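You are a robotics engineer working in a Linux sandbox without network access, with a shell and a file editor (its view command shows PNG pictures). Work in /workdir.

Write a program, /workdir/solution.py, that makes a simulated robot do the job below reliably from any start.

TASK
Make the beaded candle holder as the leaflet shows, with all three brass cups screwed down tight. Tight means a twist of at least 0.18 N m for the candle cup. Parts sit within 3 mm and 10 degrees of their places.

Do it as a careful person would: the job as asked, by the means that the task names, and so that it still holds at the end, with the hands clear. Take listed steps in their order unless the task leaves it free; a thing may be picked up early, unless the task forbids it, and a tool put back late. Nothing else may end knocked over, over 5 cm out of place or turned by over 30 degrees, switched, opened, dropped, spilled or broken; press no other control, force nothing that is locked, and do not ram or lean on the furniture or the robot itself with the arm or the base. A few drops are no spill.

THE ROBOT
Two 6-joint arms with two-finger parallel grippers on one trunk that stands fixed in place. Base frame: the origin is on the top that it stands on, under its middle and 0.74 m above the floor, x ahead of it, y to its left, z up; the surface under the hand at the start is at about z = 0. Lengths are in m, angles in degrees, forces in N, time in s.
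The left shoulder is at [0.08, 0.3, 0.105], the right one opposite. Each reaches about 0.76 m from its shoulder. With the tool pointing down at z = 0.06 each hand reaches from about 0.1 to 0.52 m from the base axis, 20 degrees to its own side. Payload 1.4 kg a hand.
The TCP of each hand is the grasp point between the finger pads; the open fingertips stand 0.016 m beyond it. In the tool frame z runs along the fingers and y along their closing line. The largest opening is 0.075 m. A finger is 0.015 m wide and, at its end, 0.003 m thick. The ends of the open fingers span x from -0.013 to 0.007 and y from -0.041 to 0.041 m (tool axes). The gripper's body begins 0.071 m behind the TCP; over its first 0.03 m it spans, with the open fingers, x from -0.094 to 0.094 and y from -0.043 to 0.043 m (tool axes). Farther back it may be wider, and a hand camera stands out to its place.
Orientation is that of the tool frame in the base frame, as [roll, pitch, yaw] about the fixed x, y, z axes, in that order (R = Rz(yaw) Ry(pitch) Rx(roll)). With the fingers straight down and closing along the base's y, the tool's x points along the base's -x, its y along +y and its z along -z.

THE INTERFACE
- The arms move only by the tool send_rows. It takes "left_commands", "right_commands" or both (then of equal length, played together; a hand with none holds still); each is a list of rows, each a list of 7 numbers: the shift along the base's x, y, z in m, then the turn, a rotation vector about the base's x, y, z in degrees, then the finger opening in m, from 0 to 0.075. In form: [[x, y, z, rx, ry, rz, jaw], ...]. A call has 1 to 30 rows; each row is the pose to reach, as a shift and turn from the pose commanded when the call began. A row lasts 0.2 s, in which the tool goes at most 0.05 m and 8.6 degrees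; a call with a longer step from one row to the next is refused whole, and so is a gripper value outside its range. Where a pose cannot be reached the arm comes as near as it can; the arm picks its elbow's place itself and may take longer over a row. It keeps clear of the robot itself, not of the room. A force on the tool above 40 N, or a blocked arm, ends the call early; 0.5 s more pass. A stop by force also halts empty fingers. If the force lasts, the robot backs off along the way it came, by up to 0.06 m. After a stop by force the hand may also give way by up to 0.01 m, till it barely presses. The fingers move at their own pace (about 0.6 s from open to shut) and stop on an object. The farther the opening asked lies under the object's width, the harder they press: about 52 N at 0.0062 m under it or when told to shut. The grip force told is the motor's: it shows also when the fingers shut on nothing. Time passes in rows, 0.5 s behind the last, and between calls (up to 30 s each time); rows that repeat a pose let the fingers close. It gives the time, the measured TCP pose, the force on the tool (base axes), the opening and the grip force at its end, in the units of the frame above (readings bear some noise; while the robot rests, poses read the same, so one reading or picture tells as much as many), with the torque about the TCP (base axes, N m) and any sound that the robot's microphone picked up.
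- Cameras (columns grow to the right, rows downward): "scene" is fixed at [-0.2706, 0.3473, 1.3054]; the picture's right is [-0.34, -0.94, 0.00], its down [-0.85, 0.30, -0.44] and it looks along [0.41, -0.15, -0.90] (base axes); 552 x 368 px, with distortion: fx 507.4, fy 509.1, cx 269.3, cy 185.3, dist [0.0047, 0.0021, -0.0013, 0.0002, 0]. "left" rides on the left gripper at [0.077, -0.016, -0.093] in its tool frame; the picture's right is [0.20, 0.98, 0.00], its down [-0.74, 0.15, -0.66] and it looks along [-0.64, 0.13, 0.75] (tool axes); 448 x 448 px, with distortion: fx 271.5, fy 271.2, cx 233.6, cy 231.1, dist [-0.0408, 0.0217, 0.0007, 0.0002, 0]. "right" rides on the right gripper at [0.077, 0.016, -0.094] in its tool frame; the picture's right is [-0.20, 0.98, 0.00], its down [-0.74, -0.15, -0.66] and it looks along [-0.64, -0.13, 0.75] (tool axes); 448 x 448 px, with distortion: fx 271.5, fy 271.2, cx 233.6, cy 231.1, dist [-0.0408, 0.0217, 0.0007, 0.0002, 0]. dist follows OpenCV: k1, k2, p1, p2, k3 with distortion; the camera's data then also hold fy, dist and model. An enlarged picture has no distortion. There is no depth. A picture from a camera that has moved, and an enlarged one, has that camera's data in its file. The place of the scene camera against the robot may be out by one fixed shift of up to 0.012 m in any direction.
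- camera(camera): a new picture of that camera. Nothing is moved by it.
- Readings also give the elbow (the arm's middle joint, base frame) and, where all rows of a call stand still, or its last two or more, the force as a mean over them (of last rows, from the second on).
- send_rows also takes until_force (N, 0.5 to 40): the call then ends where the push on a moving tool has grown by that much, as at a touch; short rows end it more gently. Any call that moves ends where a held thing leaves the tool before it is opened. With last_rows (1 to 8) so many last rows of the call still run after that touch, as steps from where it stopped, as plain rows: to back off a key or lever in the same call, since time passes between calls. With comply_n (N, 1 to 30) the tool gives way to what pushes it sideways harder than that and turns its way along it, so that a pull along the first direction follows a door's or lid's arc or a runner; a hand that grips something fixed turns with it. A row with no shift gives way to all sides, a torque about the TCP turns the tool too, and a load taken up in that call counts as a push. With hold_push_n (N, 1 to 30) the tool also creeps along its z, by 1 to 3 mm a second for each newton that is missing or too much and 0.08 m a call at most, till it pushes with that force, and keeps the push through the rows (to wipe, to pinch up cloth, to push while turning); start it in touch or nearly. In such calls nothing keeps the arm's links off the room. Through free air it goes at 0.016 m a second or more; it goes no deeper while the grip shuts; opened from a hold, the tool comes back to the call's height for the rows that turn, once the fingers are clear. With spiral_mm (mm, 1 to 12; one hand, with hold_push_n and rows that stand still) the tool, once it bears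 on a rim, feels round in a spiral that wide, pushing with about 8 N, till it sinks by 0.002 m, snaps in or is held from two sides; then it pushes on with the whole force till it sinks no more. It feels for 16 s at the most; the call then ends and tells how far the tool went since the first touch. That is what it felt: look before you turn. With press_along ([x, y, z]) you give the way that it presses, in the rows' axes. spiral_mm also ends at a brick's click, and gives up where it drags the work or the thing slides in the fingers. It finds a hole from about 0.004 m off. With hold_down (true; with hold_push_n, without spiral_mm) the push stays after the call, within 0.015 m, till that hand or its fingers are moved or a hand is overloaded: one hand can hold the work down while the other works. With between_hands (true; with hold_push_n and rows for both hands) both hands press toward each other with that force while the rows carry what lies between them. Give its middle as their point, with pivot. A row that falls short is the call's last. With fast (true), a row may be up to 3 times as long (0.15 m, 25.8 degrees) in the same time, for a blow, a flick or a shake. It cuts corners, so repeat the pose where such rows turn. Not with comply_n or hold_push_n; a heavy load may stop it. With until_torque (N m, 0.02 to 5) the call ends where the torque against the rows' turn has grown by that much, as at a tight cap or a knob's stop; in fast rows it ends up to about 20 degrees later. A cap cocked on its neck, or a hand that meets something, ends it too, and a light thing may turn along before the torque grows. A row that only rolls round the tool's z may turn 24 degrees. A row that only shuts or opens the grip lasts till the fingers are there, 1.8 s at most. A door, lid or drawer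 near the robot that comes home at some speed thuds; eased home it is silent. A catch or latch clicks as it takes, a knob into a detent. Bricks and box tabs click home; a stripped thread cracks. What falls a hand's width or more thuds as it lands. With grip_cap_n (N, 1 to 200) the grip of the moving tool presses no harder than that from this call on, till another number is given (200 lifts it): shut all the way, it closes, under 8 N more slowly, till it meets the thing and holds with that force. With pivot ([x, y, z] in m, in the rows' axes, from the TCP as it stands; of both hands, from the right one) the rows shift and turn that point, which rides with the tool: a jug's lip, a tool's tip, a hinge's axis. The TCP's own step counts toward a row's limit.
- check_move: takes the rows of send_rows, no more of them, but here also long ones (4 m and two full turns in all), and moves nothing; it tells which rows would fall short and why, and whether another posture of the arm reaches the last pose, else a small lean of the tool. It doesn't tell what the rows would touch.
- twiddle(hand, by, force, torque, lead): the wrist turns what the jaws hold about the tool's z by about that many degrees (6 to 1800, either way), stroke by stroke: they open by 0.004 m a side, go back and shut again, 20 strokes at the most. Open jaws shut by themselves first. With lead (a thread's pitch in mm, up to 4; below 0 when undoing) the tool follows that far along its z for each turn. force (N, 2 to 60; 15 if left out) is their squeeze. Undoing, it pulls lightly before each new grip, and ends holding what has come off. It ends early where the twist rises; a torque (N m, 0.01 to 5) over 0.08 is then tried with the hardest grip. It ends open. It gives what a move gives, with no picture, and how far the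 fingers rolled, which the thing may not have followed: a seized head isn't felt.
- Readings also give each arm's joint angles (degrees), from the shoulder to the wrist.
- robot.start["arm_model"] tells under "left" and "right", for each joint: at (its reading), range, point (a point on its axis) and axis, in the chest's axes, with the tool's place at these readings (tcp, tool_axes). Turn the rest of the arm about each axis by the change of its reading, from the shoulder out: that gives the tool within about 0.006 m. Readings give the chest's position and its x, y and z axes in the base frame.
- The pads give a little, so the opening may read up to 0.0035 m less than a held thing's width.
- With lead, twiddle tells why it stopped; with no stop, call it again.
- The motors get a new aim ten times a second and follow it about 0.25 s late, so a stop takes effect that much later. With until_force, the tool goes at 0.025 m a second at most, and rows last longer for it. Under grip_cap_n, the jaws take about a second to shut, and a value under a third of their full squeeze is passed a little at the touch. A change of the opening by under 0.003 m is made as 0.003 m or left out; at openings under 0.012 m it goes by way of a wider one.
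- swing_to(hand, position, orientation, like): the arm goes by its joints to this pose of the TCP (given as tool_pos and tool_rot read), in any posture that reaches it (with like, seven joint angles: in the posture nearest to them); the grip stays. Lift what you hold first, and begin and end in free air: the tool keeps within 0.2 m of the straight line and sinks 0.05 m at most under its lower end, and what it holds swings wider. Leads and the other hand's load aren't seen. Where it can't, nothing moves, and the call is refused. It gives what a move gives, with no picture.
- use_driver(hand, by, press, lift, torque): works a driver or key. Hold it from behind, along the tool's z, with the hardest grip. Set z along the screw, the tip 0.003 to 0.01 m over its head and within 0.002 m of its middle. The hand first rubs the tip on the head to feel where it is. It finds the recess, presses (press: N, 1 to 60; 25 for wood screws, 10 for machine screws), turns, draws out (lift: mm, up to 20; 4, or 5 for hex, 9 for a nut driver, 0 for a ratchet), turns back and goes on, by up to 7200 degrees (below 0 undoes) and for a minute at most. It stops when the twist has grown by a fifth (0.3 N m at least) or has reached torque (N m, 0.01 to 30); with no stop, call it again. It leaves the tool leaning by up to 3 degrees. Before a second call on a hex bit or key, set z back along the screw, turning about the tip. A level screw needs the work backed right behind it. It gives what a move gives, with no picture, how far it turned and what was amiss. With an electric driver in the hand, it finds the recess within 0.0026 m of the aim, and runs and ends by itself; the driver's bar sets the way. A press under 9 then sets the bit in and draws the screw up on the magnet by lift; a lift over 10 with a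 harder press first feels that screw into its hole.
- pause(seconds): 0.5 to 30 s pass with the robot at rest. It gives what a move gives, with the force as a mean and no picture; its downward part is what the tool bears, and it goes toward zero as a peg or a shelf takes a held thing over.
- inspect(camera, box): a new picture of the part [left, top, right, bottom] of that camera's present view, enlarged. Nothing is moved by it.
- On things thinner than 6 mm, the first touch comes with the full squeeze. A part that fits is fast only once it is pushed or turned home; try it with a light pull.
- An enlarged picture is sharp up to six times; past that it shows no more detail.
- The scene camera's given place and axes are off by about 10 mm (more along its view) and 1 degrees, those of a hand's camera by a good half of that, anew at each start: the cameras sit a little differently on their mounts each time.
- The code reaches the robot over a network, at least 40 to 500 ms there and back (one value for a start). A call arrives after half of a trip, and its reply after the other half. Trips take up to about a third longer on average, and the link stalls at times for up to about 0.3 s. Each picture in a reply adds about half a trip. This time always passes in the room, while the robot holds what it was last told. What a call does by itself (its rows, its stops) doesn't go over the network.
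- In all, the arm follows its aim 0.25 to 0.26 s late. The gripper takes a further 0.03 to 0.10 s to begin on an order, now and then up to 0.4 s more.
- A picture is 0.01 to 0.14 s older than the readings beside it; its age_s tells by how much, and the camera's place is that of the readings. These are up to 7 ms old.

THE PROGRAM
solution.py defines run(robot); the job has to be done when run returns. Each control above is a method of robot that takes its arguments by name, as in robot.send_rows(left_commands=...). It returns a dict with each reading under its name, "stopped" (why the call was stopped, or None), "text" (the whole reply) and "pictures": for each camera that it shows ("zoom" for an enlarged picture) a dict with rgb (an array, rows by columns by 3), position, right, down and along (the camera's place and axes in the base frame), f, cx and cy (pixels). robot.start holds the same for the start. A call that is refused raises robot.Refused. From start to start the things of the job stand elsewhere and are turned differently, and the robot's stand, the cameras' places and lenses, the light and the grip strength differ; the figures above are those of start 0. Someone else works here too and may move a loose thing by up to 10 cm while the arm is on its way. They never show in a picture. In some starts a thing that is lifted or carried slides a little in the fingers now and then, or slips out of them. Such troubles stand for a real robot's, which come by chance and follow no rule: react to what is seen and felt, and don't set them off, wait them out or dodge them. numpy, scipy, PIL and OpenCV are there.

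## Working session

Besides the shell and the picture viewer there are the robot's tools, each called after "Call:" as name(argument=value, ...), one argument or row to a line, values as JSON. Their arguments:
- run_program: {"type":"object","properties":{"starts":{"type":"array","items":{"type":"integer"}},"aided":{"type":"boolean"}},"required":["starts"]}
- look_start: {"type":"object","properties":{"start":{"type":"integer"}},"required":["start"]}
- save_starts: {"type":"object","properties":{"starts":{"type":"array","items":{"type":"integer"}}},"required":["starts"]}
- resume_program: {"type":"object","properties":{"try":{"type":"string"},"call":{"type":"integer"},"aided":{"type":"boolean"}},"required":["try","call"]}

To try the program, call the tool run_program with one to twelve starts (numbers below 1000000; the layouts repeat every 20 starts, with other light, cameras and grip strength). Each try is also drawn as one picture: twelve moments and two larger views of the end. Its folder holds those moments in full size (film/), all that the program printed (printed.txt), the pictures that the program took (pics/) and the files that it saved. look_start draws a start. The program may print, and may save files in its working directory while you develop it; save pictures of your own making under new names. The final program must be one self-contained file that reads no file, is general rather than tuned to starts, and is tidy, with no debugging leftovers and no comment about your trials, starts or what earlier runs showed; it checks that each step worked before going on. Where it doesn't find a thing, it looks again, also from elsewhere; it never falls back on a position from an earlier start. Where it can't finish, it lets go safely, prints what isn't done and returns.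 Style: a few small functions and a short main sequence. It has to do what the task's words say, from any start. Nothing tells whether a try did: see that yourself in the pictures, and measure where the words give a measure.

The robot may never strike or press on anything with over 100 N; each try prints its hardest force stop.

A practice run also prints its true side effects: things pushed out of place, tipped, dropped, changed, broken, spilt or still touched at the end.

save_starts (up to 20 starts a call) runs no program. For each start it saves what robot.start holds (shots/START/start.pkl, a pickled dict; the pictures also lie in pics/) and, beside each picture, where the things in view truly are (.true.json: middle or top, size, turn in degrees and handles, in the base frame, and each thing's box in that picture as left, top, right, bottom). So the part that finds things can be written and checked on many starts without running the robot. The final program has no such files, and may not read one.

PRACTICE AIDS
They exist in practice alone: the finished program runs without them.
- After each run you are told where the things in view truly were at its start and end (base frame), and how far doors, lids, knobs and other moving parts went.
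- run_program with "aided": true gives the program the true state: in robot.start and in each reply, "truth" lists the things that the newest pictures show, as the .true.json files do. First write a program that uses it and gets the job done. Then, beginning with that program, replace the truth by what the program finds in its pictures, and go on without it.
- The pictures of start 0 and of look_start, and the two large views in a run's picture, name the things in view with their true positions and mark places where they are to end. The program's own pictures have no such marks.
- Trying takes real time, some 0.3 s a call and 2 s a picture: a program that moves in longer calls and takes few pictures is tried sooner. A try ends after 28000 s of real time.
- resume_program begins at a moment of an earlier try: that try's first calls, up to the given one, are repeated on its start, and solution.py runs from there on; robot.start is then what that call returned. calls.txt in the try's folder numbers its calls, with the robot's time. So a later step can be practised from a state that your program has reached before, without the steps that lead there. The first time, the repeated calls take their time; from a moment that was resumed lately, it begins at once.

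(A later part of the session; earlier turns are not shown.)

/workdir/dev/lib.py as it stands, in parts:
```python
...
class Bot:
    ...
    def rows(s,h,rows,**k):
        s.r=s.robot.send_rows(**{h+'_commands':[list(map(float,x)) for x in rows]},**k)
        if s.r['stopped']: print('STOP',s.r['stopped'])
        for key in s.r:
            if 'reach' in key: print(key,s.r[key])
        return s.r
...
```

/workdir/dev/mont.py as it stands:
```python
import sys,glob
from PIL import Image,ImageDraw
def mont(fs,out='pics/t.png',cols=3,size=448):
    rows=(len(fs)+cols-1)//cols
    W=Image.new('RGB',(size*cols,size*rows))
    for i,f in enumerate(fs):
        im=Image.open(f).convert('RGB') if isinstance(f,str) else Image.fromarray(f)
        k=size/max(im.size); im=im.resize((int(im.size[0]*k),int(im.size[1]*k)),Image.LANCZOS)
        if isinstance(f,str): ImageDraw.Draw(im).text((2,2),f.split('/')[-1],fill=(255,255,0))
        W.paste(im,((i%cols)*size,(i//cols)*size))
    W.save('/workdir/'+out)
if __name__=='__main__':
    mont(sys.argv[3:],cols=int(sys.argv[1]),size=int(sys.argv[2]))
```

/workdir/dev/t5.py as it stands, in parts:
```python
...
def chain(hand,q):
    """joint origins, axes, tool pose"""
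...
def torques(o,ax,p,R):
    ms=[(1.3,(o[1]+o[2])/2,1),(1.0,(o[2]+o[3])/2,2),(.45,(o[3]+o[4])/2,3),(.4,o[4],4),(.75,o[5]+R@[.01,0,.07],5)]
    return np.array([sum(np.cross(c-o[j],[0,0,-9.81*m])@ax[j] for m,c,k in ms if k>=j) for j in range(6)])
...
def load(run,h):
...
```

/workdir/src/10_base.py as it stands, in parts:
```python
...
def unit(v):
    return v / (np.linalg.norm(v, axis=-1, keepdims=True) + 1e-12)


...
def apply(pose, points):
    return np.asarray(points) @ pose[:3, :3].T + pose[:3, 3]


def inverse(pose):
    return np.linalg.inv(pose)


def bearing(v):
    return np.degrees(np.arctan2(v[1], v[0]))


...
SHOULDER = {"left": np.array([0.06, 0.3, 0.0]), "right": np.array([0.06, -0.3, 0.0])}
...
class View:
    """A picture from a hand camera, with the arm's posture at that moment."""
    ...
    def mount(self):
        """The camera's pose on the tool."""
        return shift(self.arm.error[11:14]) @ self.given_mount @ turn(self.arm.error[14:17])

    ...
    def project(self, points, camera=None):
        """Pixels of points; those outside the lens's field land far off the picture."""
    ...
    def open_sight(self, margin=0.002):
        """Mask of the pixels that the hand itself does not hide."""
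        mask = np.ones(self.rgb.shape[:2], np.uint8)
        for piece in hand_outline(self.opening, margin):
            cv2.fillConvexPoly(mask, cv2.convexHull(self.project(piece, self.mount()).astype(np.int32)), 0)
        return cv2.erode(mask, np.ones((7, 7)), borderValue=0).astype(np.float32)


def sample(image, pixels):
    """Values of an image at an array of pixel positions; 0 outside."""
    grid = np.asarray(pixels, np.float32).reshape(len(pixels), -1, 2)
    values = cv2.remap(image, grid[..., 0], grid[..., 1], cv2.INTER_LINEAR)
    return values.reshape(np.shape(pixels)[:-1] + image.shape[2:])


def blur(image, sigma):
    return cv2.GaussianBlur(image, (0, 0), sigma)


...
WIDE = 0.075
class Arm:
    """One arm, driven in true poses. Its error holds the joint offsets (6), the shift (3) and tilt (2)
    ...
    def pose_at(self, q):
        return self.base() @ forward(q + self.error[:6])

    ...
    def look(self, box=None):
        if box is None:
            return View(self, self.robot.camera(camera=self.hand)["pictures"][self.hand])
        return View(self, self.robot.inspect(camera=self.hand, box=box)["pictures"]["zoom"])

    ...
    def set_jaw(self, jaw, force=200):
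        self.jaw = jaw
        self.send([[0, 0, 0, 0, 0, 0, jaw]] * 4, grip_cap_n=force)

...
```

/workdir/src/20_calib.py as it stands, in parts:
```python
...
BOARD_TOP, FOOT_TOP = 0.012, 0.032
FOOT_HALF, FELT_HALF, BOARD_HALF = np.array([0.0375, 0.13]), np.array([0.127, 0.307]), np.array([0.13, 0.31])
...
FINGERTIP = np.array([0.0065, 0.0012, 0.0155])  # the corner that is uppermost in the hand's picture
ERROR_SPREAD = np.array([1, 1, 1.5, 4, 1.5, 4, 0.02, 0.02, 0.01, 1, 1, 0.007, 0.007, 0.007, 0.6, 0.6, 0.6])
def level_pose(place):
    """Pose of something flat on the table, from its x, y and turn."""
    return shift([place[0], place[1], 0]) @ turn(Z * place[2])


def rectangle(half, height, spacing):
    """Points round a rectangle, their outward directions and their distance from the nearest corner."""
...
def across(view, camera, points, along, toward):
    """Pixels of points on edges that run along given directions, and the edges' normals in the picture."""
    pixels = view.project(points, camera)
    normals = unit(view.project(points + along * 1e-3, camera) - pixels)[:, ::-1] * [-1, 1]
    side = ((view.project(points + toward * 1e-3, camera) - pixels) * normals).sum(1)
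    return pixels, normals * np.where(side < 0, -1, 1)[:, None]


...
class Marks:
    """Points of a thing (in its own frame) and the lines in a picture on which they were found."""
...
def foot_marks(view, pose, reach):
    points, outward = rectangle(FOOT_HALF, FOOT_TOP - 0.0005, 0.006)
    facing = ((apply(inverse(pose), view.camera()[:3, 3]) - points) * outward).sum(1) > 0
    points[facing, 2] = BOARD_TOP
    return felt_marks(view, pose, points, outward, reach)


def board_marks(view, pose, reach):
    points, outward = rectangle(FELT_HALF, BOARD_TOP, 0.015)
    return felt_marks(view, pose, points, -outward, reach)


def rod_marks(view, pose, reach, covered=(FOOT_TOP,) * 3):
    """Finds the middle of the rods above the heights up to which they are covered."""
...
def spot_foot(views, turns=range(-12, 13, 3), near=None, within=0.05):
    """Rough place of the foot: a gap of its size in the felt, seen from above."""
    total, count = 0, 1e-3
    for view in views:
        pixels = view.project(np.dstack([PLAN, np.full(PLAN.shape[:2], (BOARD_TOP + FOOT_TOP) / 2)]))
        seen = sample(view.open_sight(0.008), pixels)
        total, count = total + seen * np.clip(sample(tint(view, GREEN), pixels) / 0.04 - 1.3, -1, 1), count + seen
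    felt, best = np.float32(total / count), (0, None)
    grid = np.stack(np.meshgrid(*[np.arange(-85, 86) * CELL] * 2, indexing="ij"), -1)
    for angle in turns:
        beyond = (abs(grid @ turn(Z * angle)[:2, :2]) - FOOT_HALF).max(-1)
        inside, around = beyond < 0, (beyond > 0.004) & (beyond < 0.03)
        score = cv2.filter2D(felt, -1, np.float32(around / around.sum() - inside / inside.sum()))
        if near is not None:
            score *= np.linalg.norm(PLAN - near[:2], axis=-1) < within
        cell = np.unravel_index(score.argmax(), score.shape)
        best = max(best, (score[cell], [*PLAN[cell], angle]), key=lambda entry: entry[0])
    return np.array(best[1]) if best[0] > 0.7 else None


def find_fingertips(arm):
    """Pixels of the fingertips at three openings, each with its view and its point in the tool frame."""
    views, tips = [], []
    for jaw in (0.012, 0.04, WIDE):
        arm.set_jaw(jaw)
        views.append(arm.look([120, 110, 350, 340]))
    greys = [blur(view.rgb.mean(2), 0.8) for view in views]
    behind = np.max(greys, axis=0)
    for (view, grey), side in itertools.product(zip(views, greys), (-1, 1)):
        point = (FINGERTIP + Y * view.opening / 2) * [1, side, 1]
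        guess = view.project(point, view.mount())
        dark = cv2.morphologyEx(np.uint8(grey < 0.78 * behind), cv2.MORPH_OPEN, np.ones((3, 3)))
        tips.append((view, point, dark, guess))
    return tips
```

```bash
cd /workdir; python3 - <<'E'
s=open('src/20_calib.py').read()
i=s.index("def find_fingertips")
s=s[:i]+'''def fingertip_marks(arm):
    """Opens the fingers in steps and finds their tips as what is darker than in the other pictures."""
    views = []
    for jaw in (0.016, 0.045, WIDE):
        arm.set_jaw(jaw)
        views.append(arm.look([120, 110, 350, 340]))
    return fingertips_in(views)


def fingertips_in(views):
    greys = [blur(view.rgb.mean(2), 0.8) for view in views]
    behind, found = np.max(greys, axis=0), []
    for view, grey in zip(views, greys):
        dark = cv2.morphologyEx(np.uint8(grey < 0.78 * behind), cv2.MORPH_OPEN, np.ones((3, 3)))
        points = (FINGERTIP + Y * view.opening / 2) * [[1, -1, 1], [1, 1, 1]]
        guess = view.project(points, view.mount())
        upward = unit(view.project(points.mean(0) + Z * 0.002, view.mount()) - guess.mean(0))
        count, labels, stats, _ = cv2.connectedComponentsWithStats(dark)
        tips = []
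        for label in (n for n in range(1, count) if stats[n, cv2.CC_STAT_AREA] > 300):
            pixels = np.argwhere(labels == label)[:, ::-1]
            height = pixels @ upward
            tips.append(pixels[height > height.max() - 2.5].mean(0) + upward)
        pairs = [np.array(pair) for pair in itertools.permutations(tips, 2)
                 if np.linalg.norm(pair[1] - pair[0] - guess[1] + guess[0]) < 0.15 * np.ptp(guess[:, 0]) + 3]
        if pairs:
            found.append((view, points, min(pairs, key=lambda pair: np.linalg.norm(pair - guess))))
    return found


def robust_fit(misfit, start, spread, tolerance, steps=6):
    """Least squares that discounts stray marks and keeps each value near its start by its spread."""
    x, unit_step = np.zeros(len(start)), np.eye(len(start)) * 1e-3
    for _ in range(steps):
        here = misfit(start + x * spread)
        slope = np.column_stack([(misfit(start + (x + d) * spread) - here) / 1e-3 for d in unit_step])
        weight = 1 / (tolerance ** 2 + here ** 2)
        change = np.linalg.solve(slope.T @ (slope * weight[:, None]) + np.eye(len(x)), -slope.T @ (weight * here) - x)
        x += change
        if abs(change).max() < 1e-3:
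            break
    return start + x * spread


def calibrate(arms, views, tips, foot):
    """Fits the errors of the arms, and the places of the foot and the board, to all the pictures."""
    def unpack(values):
        for arm, error in zip(arms, values[6:].reshape(-1, 17)):
            arm.error = error
        return level_pose(values[:3]), level_pose(values[:3] + values[3:6])

    def misfit(values, marks):
        poses = unpack(values)
        parts = [3 * (view.project(points, view.mount()) - pixels).ravel() for view, points, pixels in tips]
        for view, things in marks:
            camera = view.camera()
            parts += [found.misfit(poses[which], camera) for which, found in things]
        return np.concatenate(parts)

    start = np.concatenate([foot, np.zeros(3 + 17 * len(arms))])
    spread = np.concatenate([[0.1, 0.1, 10, 0.01, 0.01, 2], *[ERROR_SPREAD] * len(arms)])
    values = robust_fit(lambda v: misfit(v, []), start, spread, 5)
    marks = [(view, [(0, rough_foot_marks(view, foot))]) for view in views]
    for tolerance, reach in ((12, 12), (8, 7), (4, 4), (2, 2.5), (1.5, 0)):
        values = robust_fit(lambda v: misfit(v, marks), start, spread, tolerance, begin=values)
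        foot_pose, board_pose = unpack(values)
        if reach:
            marks = [(view, [(0, foot_marks(view, foot_pose, reach)), (0, rod_marks(view, foot_pose, reach)),
                             (1, board_marks(view, board_pose, reach))]) for view in views]
    left = misfit(values, marks)
    return foot_pose, board_pose, len(left), np.median(abs(left))


def rough_foot_marks(view, foot):
    """Marks on the foot's outline, wherever near the given place this one picture shows it."""
    place = spot_foot([view], near=foot, within=0.07)
    points, outward = rectangle(FOOT_HALF, FOOT_TOP, 0.02)
    pose = level_pose(foot if place is None else place)
    outward = outward @ pose[:3, :3].T
    pixels, normals = across(view, view.camera(), apply(pose, points), np.cross(Z, outward), outward)
    return Marks(view, points, pixels, normals, (sample(view.open_sight(), pixels) > 0.99) & (place is not None))
'''
s=s.replace('def robust_fit(misfit, start, spread, tolerance, steps=6):','def robust_fit(misfit, start, spread, tolerance, begin=None, steps=6):').replace("x, unit_step = np.zeros(len(start)), np.eye(len(start)) * 1e-3","x, unit_step = (start if begin is None else begin) - start, np.eye(len(start)) * 1e-3\n    x = x / spread")
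s=s.replace("return np.array(best[1]) if best[0] > 0.7 else None","return np.array(best[1]) if best[0] > 1.0 else None")
open('src/20_calib.py','w').write(s)
E
cat > dev/off.py <<'E'
"""offline helpers: exec src, rebuild views"""
import glob,pickle,sys,time,json
sys.path.insert(0,'/workdir/dev')
from mont import mont
for f in sorted(glob.glob('/workdir/src/*.py')): exec(compile(open(f).read(),f,'exec'))
np.set_printoptions(precision=4,suppress=True,linewidth=170)
def mkarm(h,err=None):
    a=Arm.__new__(Arm);a.hand=h;a.error=np.zeros(17) if err is None else err;return a
def mkview(d,arms):
    v=View.__new__(View);v.__dict__.update(d);v.arm=arms[d['arm']];v.rgb=d['rgb'].astype('f4');return v
def dots(im,U,c=(255,0,0),k=1):
    for u in np.reshape(U,(-1,2)):
        if abs(u).max()<5e3: cv2.circle(im,(int(round(u[0]*16)),int(round(u[1]*16))),k*16,c,-1,cv2.LINE_AA,4)
def truth(s):
    L={}
    for c in('scene','left','right'):
        for t in json.load(open(f'/workdir/shots/{s%20}/pics/000_{c}.true.json'))['things']: L[t['name'],tuple(t['centre'])]=t
    return list(L.values())
E
cat > dev/t9.py <<'E'
from off import *
ims=[]
for run in sys.argv[1:]:
    D=pickle.load(open(f'runs/{run}/views.pkl','rb'));arms={h:mkarm(h) for h in SHOULDER}
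    V=[mkview(d,arms) for h in arms for d in D[h]]
    tips=[t for h in arms for t in fingertips_in([mkview(d,arms) for d in D[h+'tips']])]
    t0=time.time();foot=spot_foot(V[:9])
    fp,bp,n,m=calibrate(list(arms.values()),V,tips,foot)
    print(run,len(V),len(tips),'foot',fp[:2,3],bearing(fp[:,0]),'board',bp[:2,3],bearing(bp[:,0]),n,m,time.time()-t0)
    for a in arms.values(): print(a.hand,a.error[:6].round(1),(a.error[6:9]*1e3).round(1),a.error[9:11].round(1),(a.error[11:14]*1e3).round(1),a.error[14:].round(1))
    print([(v.project(p,v.mount())-u).round(1).ravel().tolist() for v,p,u in tips])
    pickle.dump(({h:a.error for h,a in arms.items()},fp,bp),open(f'runs/{run}/cal.pkl','wb'))
    for v in V[1::4]:
        im=v.rgb.astype('u1');im[v.open_sight()<1,2]=160
        for pose,M in((fp,foot_marks(v,fp,3)),(fp,rod_marks(v,fp,3)),(bp,board_marks(v,bp,3))):
            dots(im,v.project(apply(pose,M.points)))
        ims.append(im)
mont(ims[:12],cols=4,size=400)
E
python3 dev/t9.py 009_start0 009_start9 009_start13
```

```text
009_start0 25 4 foot [0.3089 0.1848] -0.15965223505369286 board [0.3077 0.1835] -0.03247285852542781 3758 0.5381087583898133 14.632957458496094
left [ 0.4 -0.1 -0.1 -0.8 -2.4 -2.9] [ 0.8  4.7 -0.6] [-0.1 -0.7] [ 2.6 -4.7  3.4] [-0.2  0.1  0.7]
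right [-0.4  0.7  0.  -1.3  0.8 -1.8] [ 0.  -5.3  3.7] [-0.5 -0.4] [8.4 2.7 2. ] [-0.  -0.6 -0.1]
[[3.4, 0.4, 0.1, -0.8], [0.1, -0.2, -2.8, -2.1], [-16.6, -0.1, -21.2, 0.0], [-12.6, -0.2, -21.1, 0.2]]
009_start9 23 5 foot [0.3545 0.0388] 0.7354702685267567 board [0.3534 0.0376] 0.6818880786940663 3140 0.43786259751347356 13.432074785232544
left [ 0.2  0.  -0.3  1.   0.4 -3.1] [ 0.7  3.  -0.7] [ 0.4 -0.4] [2.7 6.4 9.5] [-0.4  0.2  0.4]
right [-0.3  0.9 -0.4 -0.9  2.5  0. ] [-1.  -4.   1.9] [-0.3 -0.8] [-3.2 -4.8 -2.3] [ 0.2  0.3 -0.9]
[[3.7, 0.8, -0.2, 0.1], [0.8, -0.2, -4.3, -0.5], [-4.1, -1.9, -7.9, -0.0], [-0.2, -4.2, -5.9, 0.2], [81.6, -119.1, 67.7, -152.8]]
009_start13 25 4 foot [0.3501 0.1353] 0.19313086828598713 board [0.349  0.1337] 0.1540976840070292 3241 0.47911782552417426 14.236274003982544
left [ 0.2 -0.  -1.6  7.1 -1.1 -1.4] [ 16.7   3.2 -13.1] [ 0.3 -0.5] [1.6 0.  1.4] [0.1 0.4 0.6]
right [ 0.1  0.   0.2 -2.3 -0.5  4. ] [-14.3  -4.8   6.2] [-0.8  0. ] [ 5.4  0.9 -4.1] [-0.1  0.2 -0.1]
[[1.8, -0.1, -4.0, -1.4], [0.1, 0.1, -4.4, -0.1], [0.0, -1.9, -3.4, -0.1], [3.8, -2.9, -1.1, 0.6]]
```

View /workdir/pics/t.png

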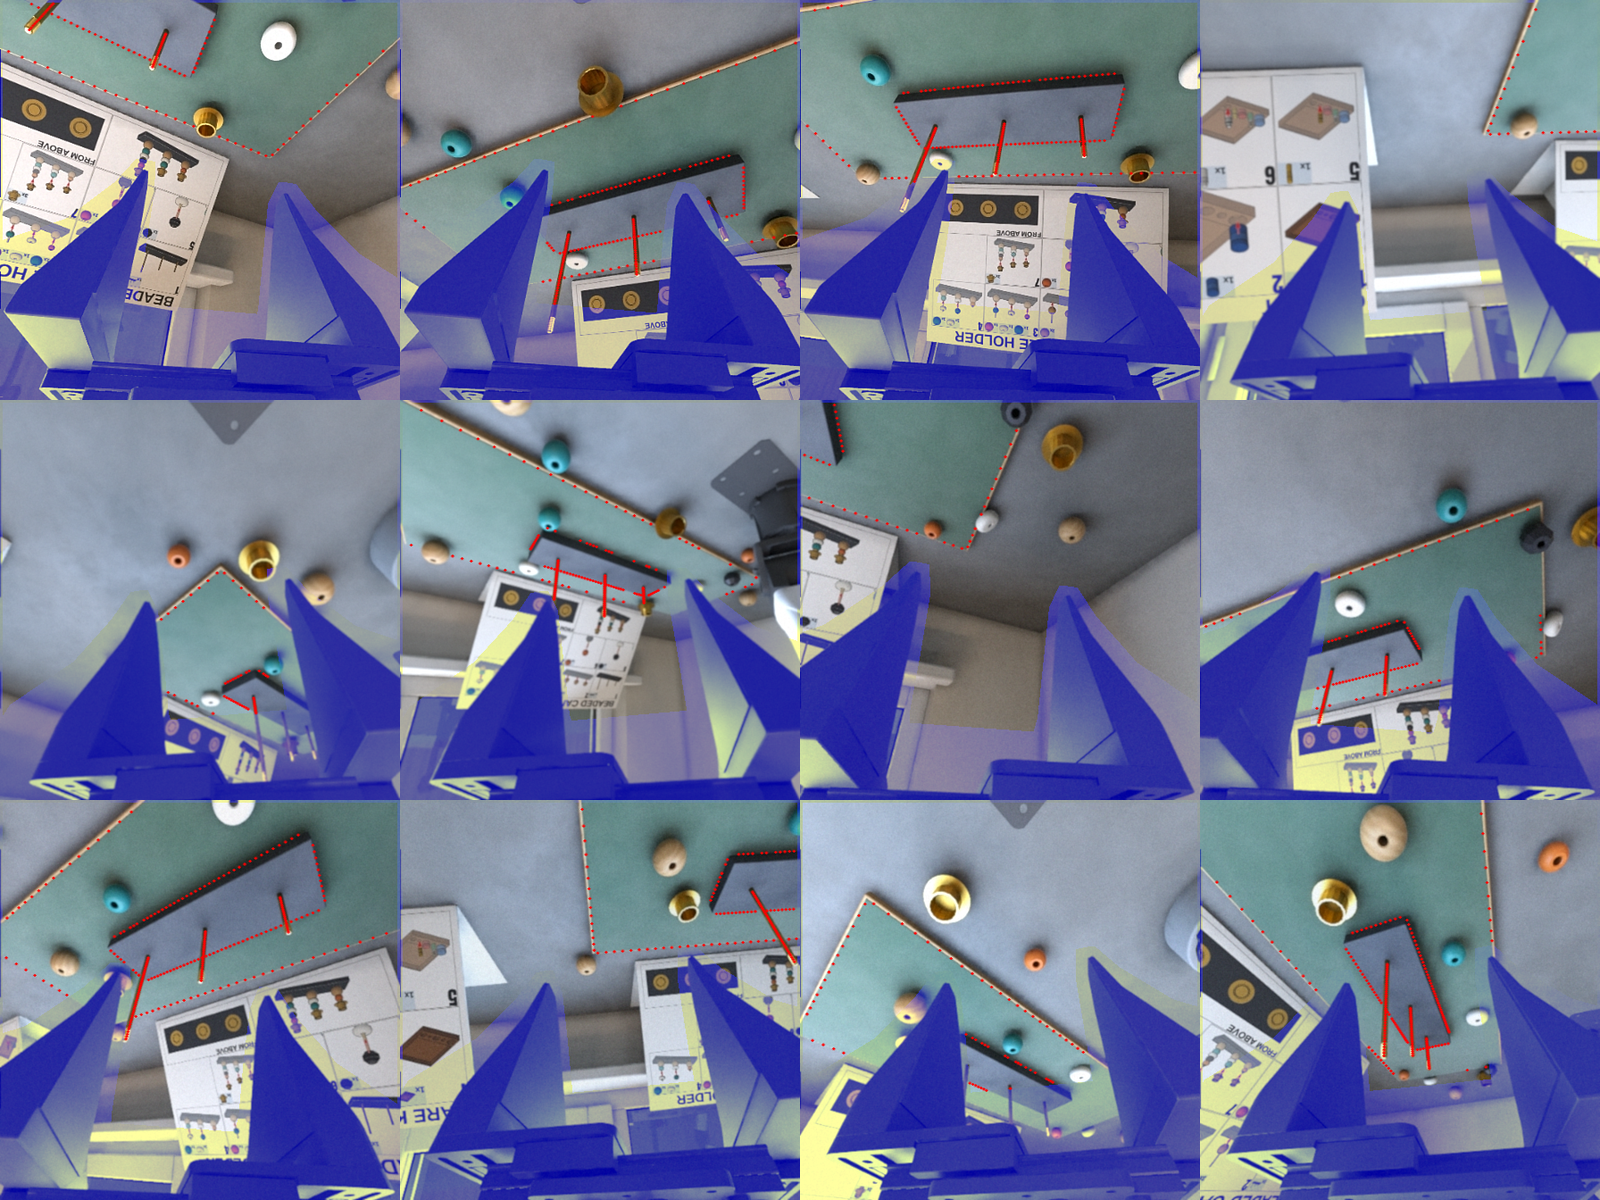

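```bash
cd /workdir
cat > dev/t10.py <<'E'
from off import *
import t5
S=[]
for run in ('009_start0','009_start9','009_start13'):
    D=pickle.load(open(f'runs/{run}/views.pkl','rb'));err,fp,bp=pickle.load(open(f'runs/{run}/cal.pkl','rb'))
    arms={h:mkarm(h,err[h]) for h in SHOULDER}
    for h in arms:
        V=[mkview(d,arms) for d in D[h]];prev=V[0].q[0]+(1 if h=='left' else -1);M=[]
        for v in V:
            v.dir=np.sign(v.q[0]-prev);prev=v.q[0]
            o,ax,p,R=t5.chain(h,v.q);v.tau=t5.torques(o,ax,p,R)
            eye=apply(inverse(fp),v.camera()[:3,3]);rows=[]
            for kind,pose,m in((0,fp,foot_marks(v,fp,3)),(1,fp,rod_marks(v,fp,3)),(2,bp,board_marks(v,bp,3))):
                for P,u,n in zip(m.points,m.pixels,m.normals):
                    half=FOOT_HALF if kind==0 else FELT_HALF
                    a=int(abs(abs(P[1])-half[1])<1e-5);out=np.eye(3)[a]*np.sign(P[a])
                    if kind==1: out=Y*np.sign(P[1])
                    near=(eye-P)@out>0
                    rows.append([*P,*out,*u,*n,{0:0+near,1:2,2:3+near}[kind]])
            M.append(np.array(rows).reshape(-1,11)[::2])
        tips=[t for t in fingertips_in([mkview(d,arms) for d in D[h+'tips']]) if abs(t[0].project(t[1],t[0].mount())-t[2]).max()<40]
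        S.append(dict(run=run,arm=arms[h],V=V,M=M,tips=tips,fp=fp))
names='fo_far fo_near rod fe_far fe_near zfo_far zfo_near zrod zfe_far zfe_near play t2 t3 t4 t5 tipx tipy tipz cx cy f px'.split()
def res1(s,x,g,kinds=False):
    a=s['arm'];a.error=x;out=[];K=[]
    for v,m in zip(s['V'],s['M']):
        if not len(m): continue
        q=v.q.copy();q[0]+=g[10]*v.dir;q[1:5]+=g[11:15]*(v.tau[1:5]-[4,3,.5,0])
        cam=a.pose_at(q)@v.mount();k=m[:,10].astype(int)
        P=m[:,:3]+m[:,3:6]*g[:5][k,None]*1e-3+Z*g[5:10][k,None]*1e-3
        u=v.project(apply(s['fp'],P),cam);u=(u-v.middle)*(1+g[20]*.01)+v.middle+g[18:20]
        out.append(((u-m[:,6:8])*m[:,8:10]).sum(1)+g[21]*(k!=2));K.append(k)
    if kinds: return np.concatenate(out),np.concatenate(K)
    for v,P,u in s['tips']: out.append(6*(v.project(P+g[15:18]*1e-3*np.array([[1,-1,1],[1,1,1]]),v.mount())-u).ravel())
    return np.concatenate(out)
def solve(free):
    g=np.zeros(len(names));idx=[names.index(n) for n in free.split()];X0=[s['arm'].error.copy() for s in S];n=len(idx)
    for it in range(7):
        H=np.zeros((n+17*len(S),)*2);b=np.zeros(len(H))
        for i,(s,x) in enumerate(zip(S,X0)):
            r=res1(s,x,g);J=np.zeros((len(r),len(H)))
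            for j,k in enumerate(idx): gg=g.copy();gg[k]+=1e-3;J[:,j]=(res1(s,x,gg)-r)/1e-3
            for j in range(17): xx=x.copy();xx[j]+=ERROR_SPREAD[j]*1e-3;J[:,n+17*i+j]=(res1(s,xx,g)-r)/1e-3
            w=1/(.7**2+r**2)/10;w[-4*len(s['tips']):]=1/(36+r[-4*len(s['tips']):]**2)*1;H+=J.T@(J*w[:,None]);b-=J.T@(w*r)
        pr=np.r_[g[idx],np.concatenate([x/ERROR_SPREAD for x in X0])]
        d=np.linalg.solve(H+np.eye(len(H)),b-pr);g[idx]+=d[:n]
        X0=[x+d[n+17*i:n+17*i+17]*ERROR_SPREAD for i,x in enumerate(X0)]
    print('==',{names[k]:round(float(g[k]),2) for k in idx})
    R=[res1(s,x,g,True) for s,x in zip(S,X0)]
    r=np.concatenate([a for a,b in R]);K=np.concatenate([b for a,b in R])
    print('   med',[round(float(np.median(abs(r[K==k]))),2) for k in range(5)],'per arm',[round(float(np.median(abs(a))),2) for a,b in R],'tips',[round(float(abs(res1(s,x,g)[-4*len(s['tips']):]).max()/6),1) for s,x in zip(S,X0)])
    return X0
G='fo_far fo_near rod fe_far fe_near zfo_far zfo_near zfe_near '
for f in ('tipy',G+'tipy',G+'tipy play',G+'tipy play t2 t3 t4 t5',G+'tipy play t2 t3 t4 t5 tipx tipz px',G+'tipy play t2 t3 t4 t5 tipx tipz cx cy f px'): X0=solve(f)
for x in X0: print(x[:6].round(1),(x[6:9]*1e3).round(1),x[9:11].round(1),(x[11:14]*1e3).round(1),x[14:].round(1))
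E
time python3 dev/t10.py
```

```text
== {'tipy': 0.59}
   med [0.4, 1.15, 0.36, 0.63, 0.63] per arm [0.59, 0.5, 0.5, 0.43, 0.59, 0.48] tips [3.3, 2.7, 2.5, 3.9, 1.4, 3.0]
== {'fo_far': -0.04, 'fo_near': -0.59, 'rod': 0.36, 'fe_far': 0.23, 'fe_near': 0.93, 'zfo_far': -0.37, 'zfo_near': 0.98, 'zfe_near': -0.12, 'tipy': 0.62}
   med [0.36, 0.54, 0.39, 0.65, 0.36] per arm [0.44, 0.45, 0.44, 0.4, 0.42, 0.42] tips [3.4, 2.1, 2.8, 4.0, 1.2, 2.8]
== {'fo_far': -0.07, 'fo_near': -0.81, 'rod': 0.23, 'fe_far': 0.06, 'fe_near': 0.3, 'zfo_far': -0.24, 'zfo_near': 1.39, 'zfe_near': -0.62, 'tipy': 0.49, 'play': -0.12}
   med [0.31, 0.41, 0.18, 0.63, 0.34] per arm [0.28, 0.3, 0.36, 0.28, 0.34, 0.24] tips [2.9, 1.5, 3.3, 3.2, 1.6, 2.8]
== {'fo_far': -0.29, 'fo_near': -0.89, 'rod': 0.06, 'fe_far': -0.44, 'fe_near': -0.07, 'zfo_far': -0.22, 'zfo_near': 1.49, 'zfe_near': -0.61, 'tipy': 0.38, 'play': -0.11, 't2': 0.03, 't3': 0.19, 't4': 0.44, 't5': 1.07}
   med [0.3, 0.39, 0.16, 0.63, 0.29] per arm [0.26, 0.29, 0.38, 0.25, 0.34, 0.24] tips [2.7, 1.4, 2.9, 3.2, 1.8, 3.6]
== {'fo_far': -0.05, 'fo_near': -0.76, 'rod': 0.06, 'fe_far': -0.7, 'fe_near': -0.36, 'zfo_far': 0.29, 'zfo_near': 1.41, 'zfe_near': -0.39, 'tipy': 0.47, 'play': -0.11, 't2': 0.03, 't3': 0.16, 't4': 0.35, 't5': 0.87, 'tipx': -0.74, 'tipz': -0.68, 'px': -0.27}
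   med [0.3, 0.39, 0.16, 0.62, 0.29] per arm [0.26, 0.27, 0.36, 0.25, 0.33, 0.24] tips [2.8, 1.5, 3.3, 3.8, 1.8, 3.3]
== {'fo_far': -0.12, 'fo_near': -0.75, 'rod': 0.03, 'fe_far': -0.7, 'fe_near': -0.31, 'zfo_far': 0.25, 'zfo_near': 1.4, 'zfe_near': -0.39, 'tipy': 0.43, 'play': -0.11, 't2': 0.03, 't3': 0.17, 't4': 0.34, 't5': 0.75, 'tipx': -0.66, 'tipz': -0.57, 'cx': -0.64, 'cy': -0.41, 'f': -0.07, 'px': -0.25}
   med [0.3, 0.38, 0.16, 0.62, 0.29] per arm [0.28, 0.27, 0.32, 0.25, 0.33, 0.25] tips [2.1, 1.5, 2.9, 4.2, 2.0, 3.3]
[ 0.4 -0.1  0.  -1.1 -2.4 -2.4] [1.6 4.3 0.6] [ 0.2 -0.7] [ 2.  -4.8  2.5] [-0.1  0.1  0.2]
[-0.3  0.2  0.4 -1.5  0.8 -1. ] [-0.3 -1.4  2.8] [-0.5 -0.9] [ 6.9 -3.5  2.9] [ 0.3  0.  -0.4]
[ 0.4 -0.1 -0.5  0.8  0.3 -2.5] [ 0.5  2.3 -1.8] [ 0.5 -0.6] [1.4 6.6 9. ] [-0.1  0.2  0.1]
[ 0.1  0.4  0.2 -1.3  2.4 -0.7] [ 1.3 -2.6  1.2] [-0.4 -0.9] [-3.2 -5.  -3. ] [ 0.2 -0.3 -0. ]
[ 0.6 -0.2 -1.2  6.6 -1.2 -1. ] [ 16.8   2.4 -10. ] [ 0.5 -0.3] [ 0.6 -0.3  0.6] [0.3 0.3 0.5]
[ 0.2  0.1 -0.3 -1.9 -0.4  3.2] [-11.7  -3.4   1.8] [-0.4 -0.6] [ 2.6  1.1 -2.4] [ 0.2 -0.3  0.6]
real	0m22.171s
user	0m40.282s
sys	0m0.357s
```

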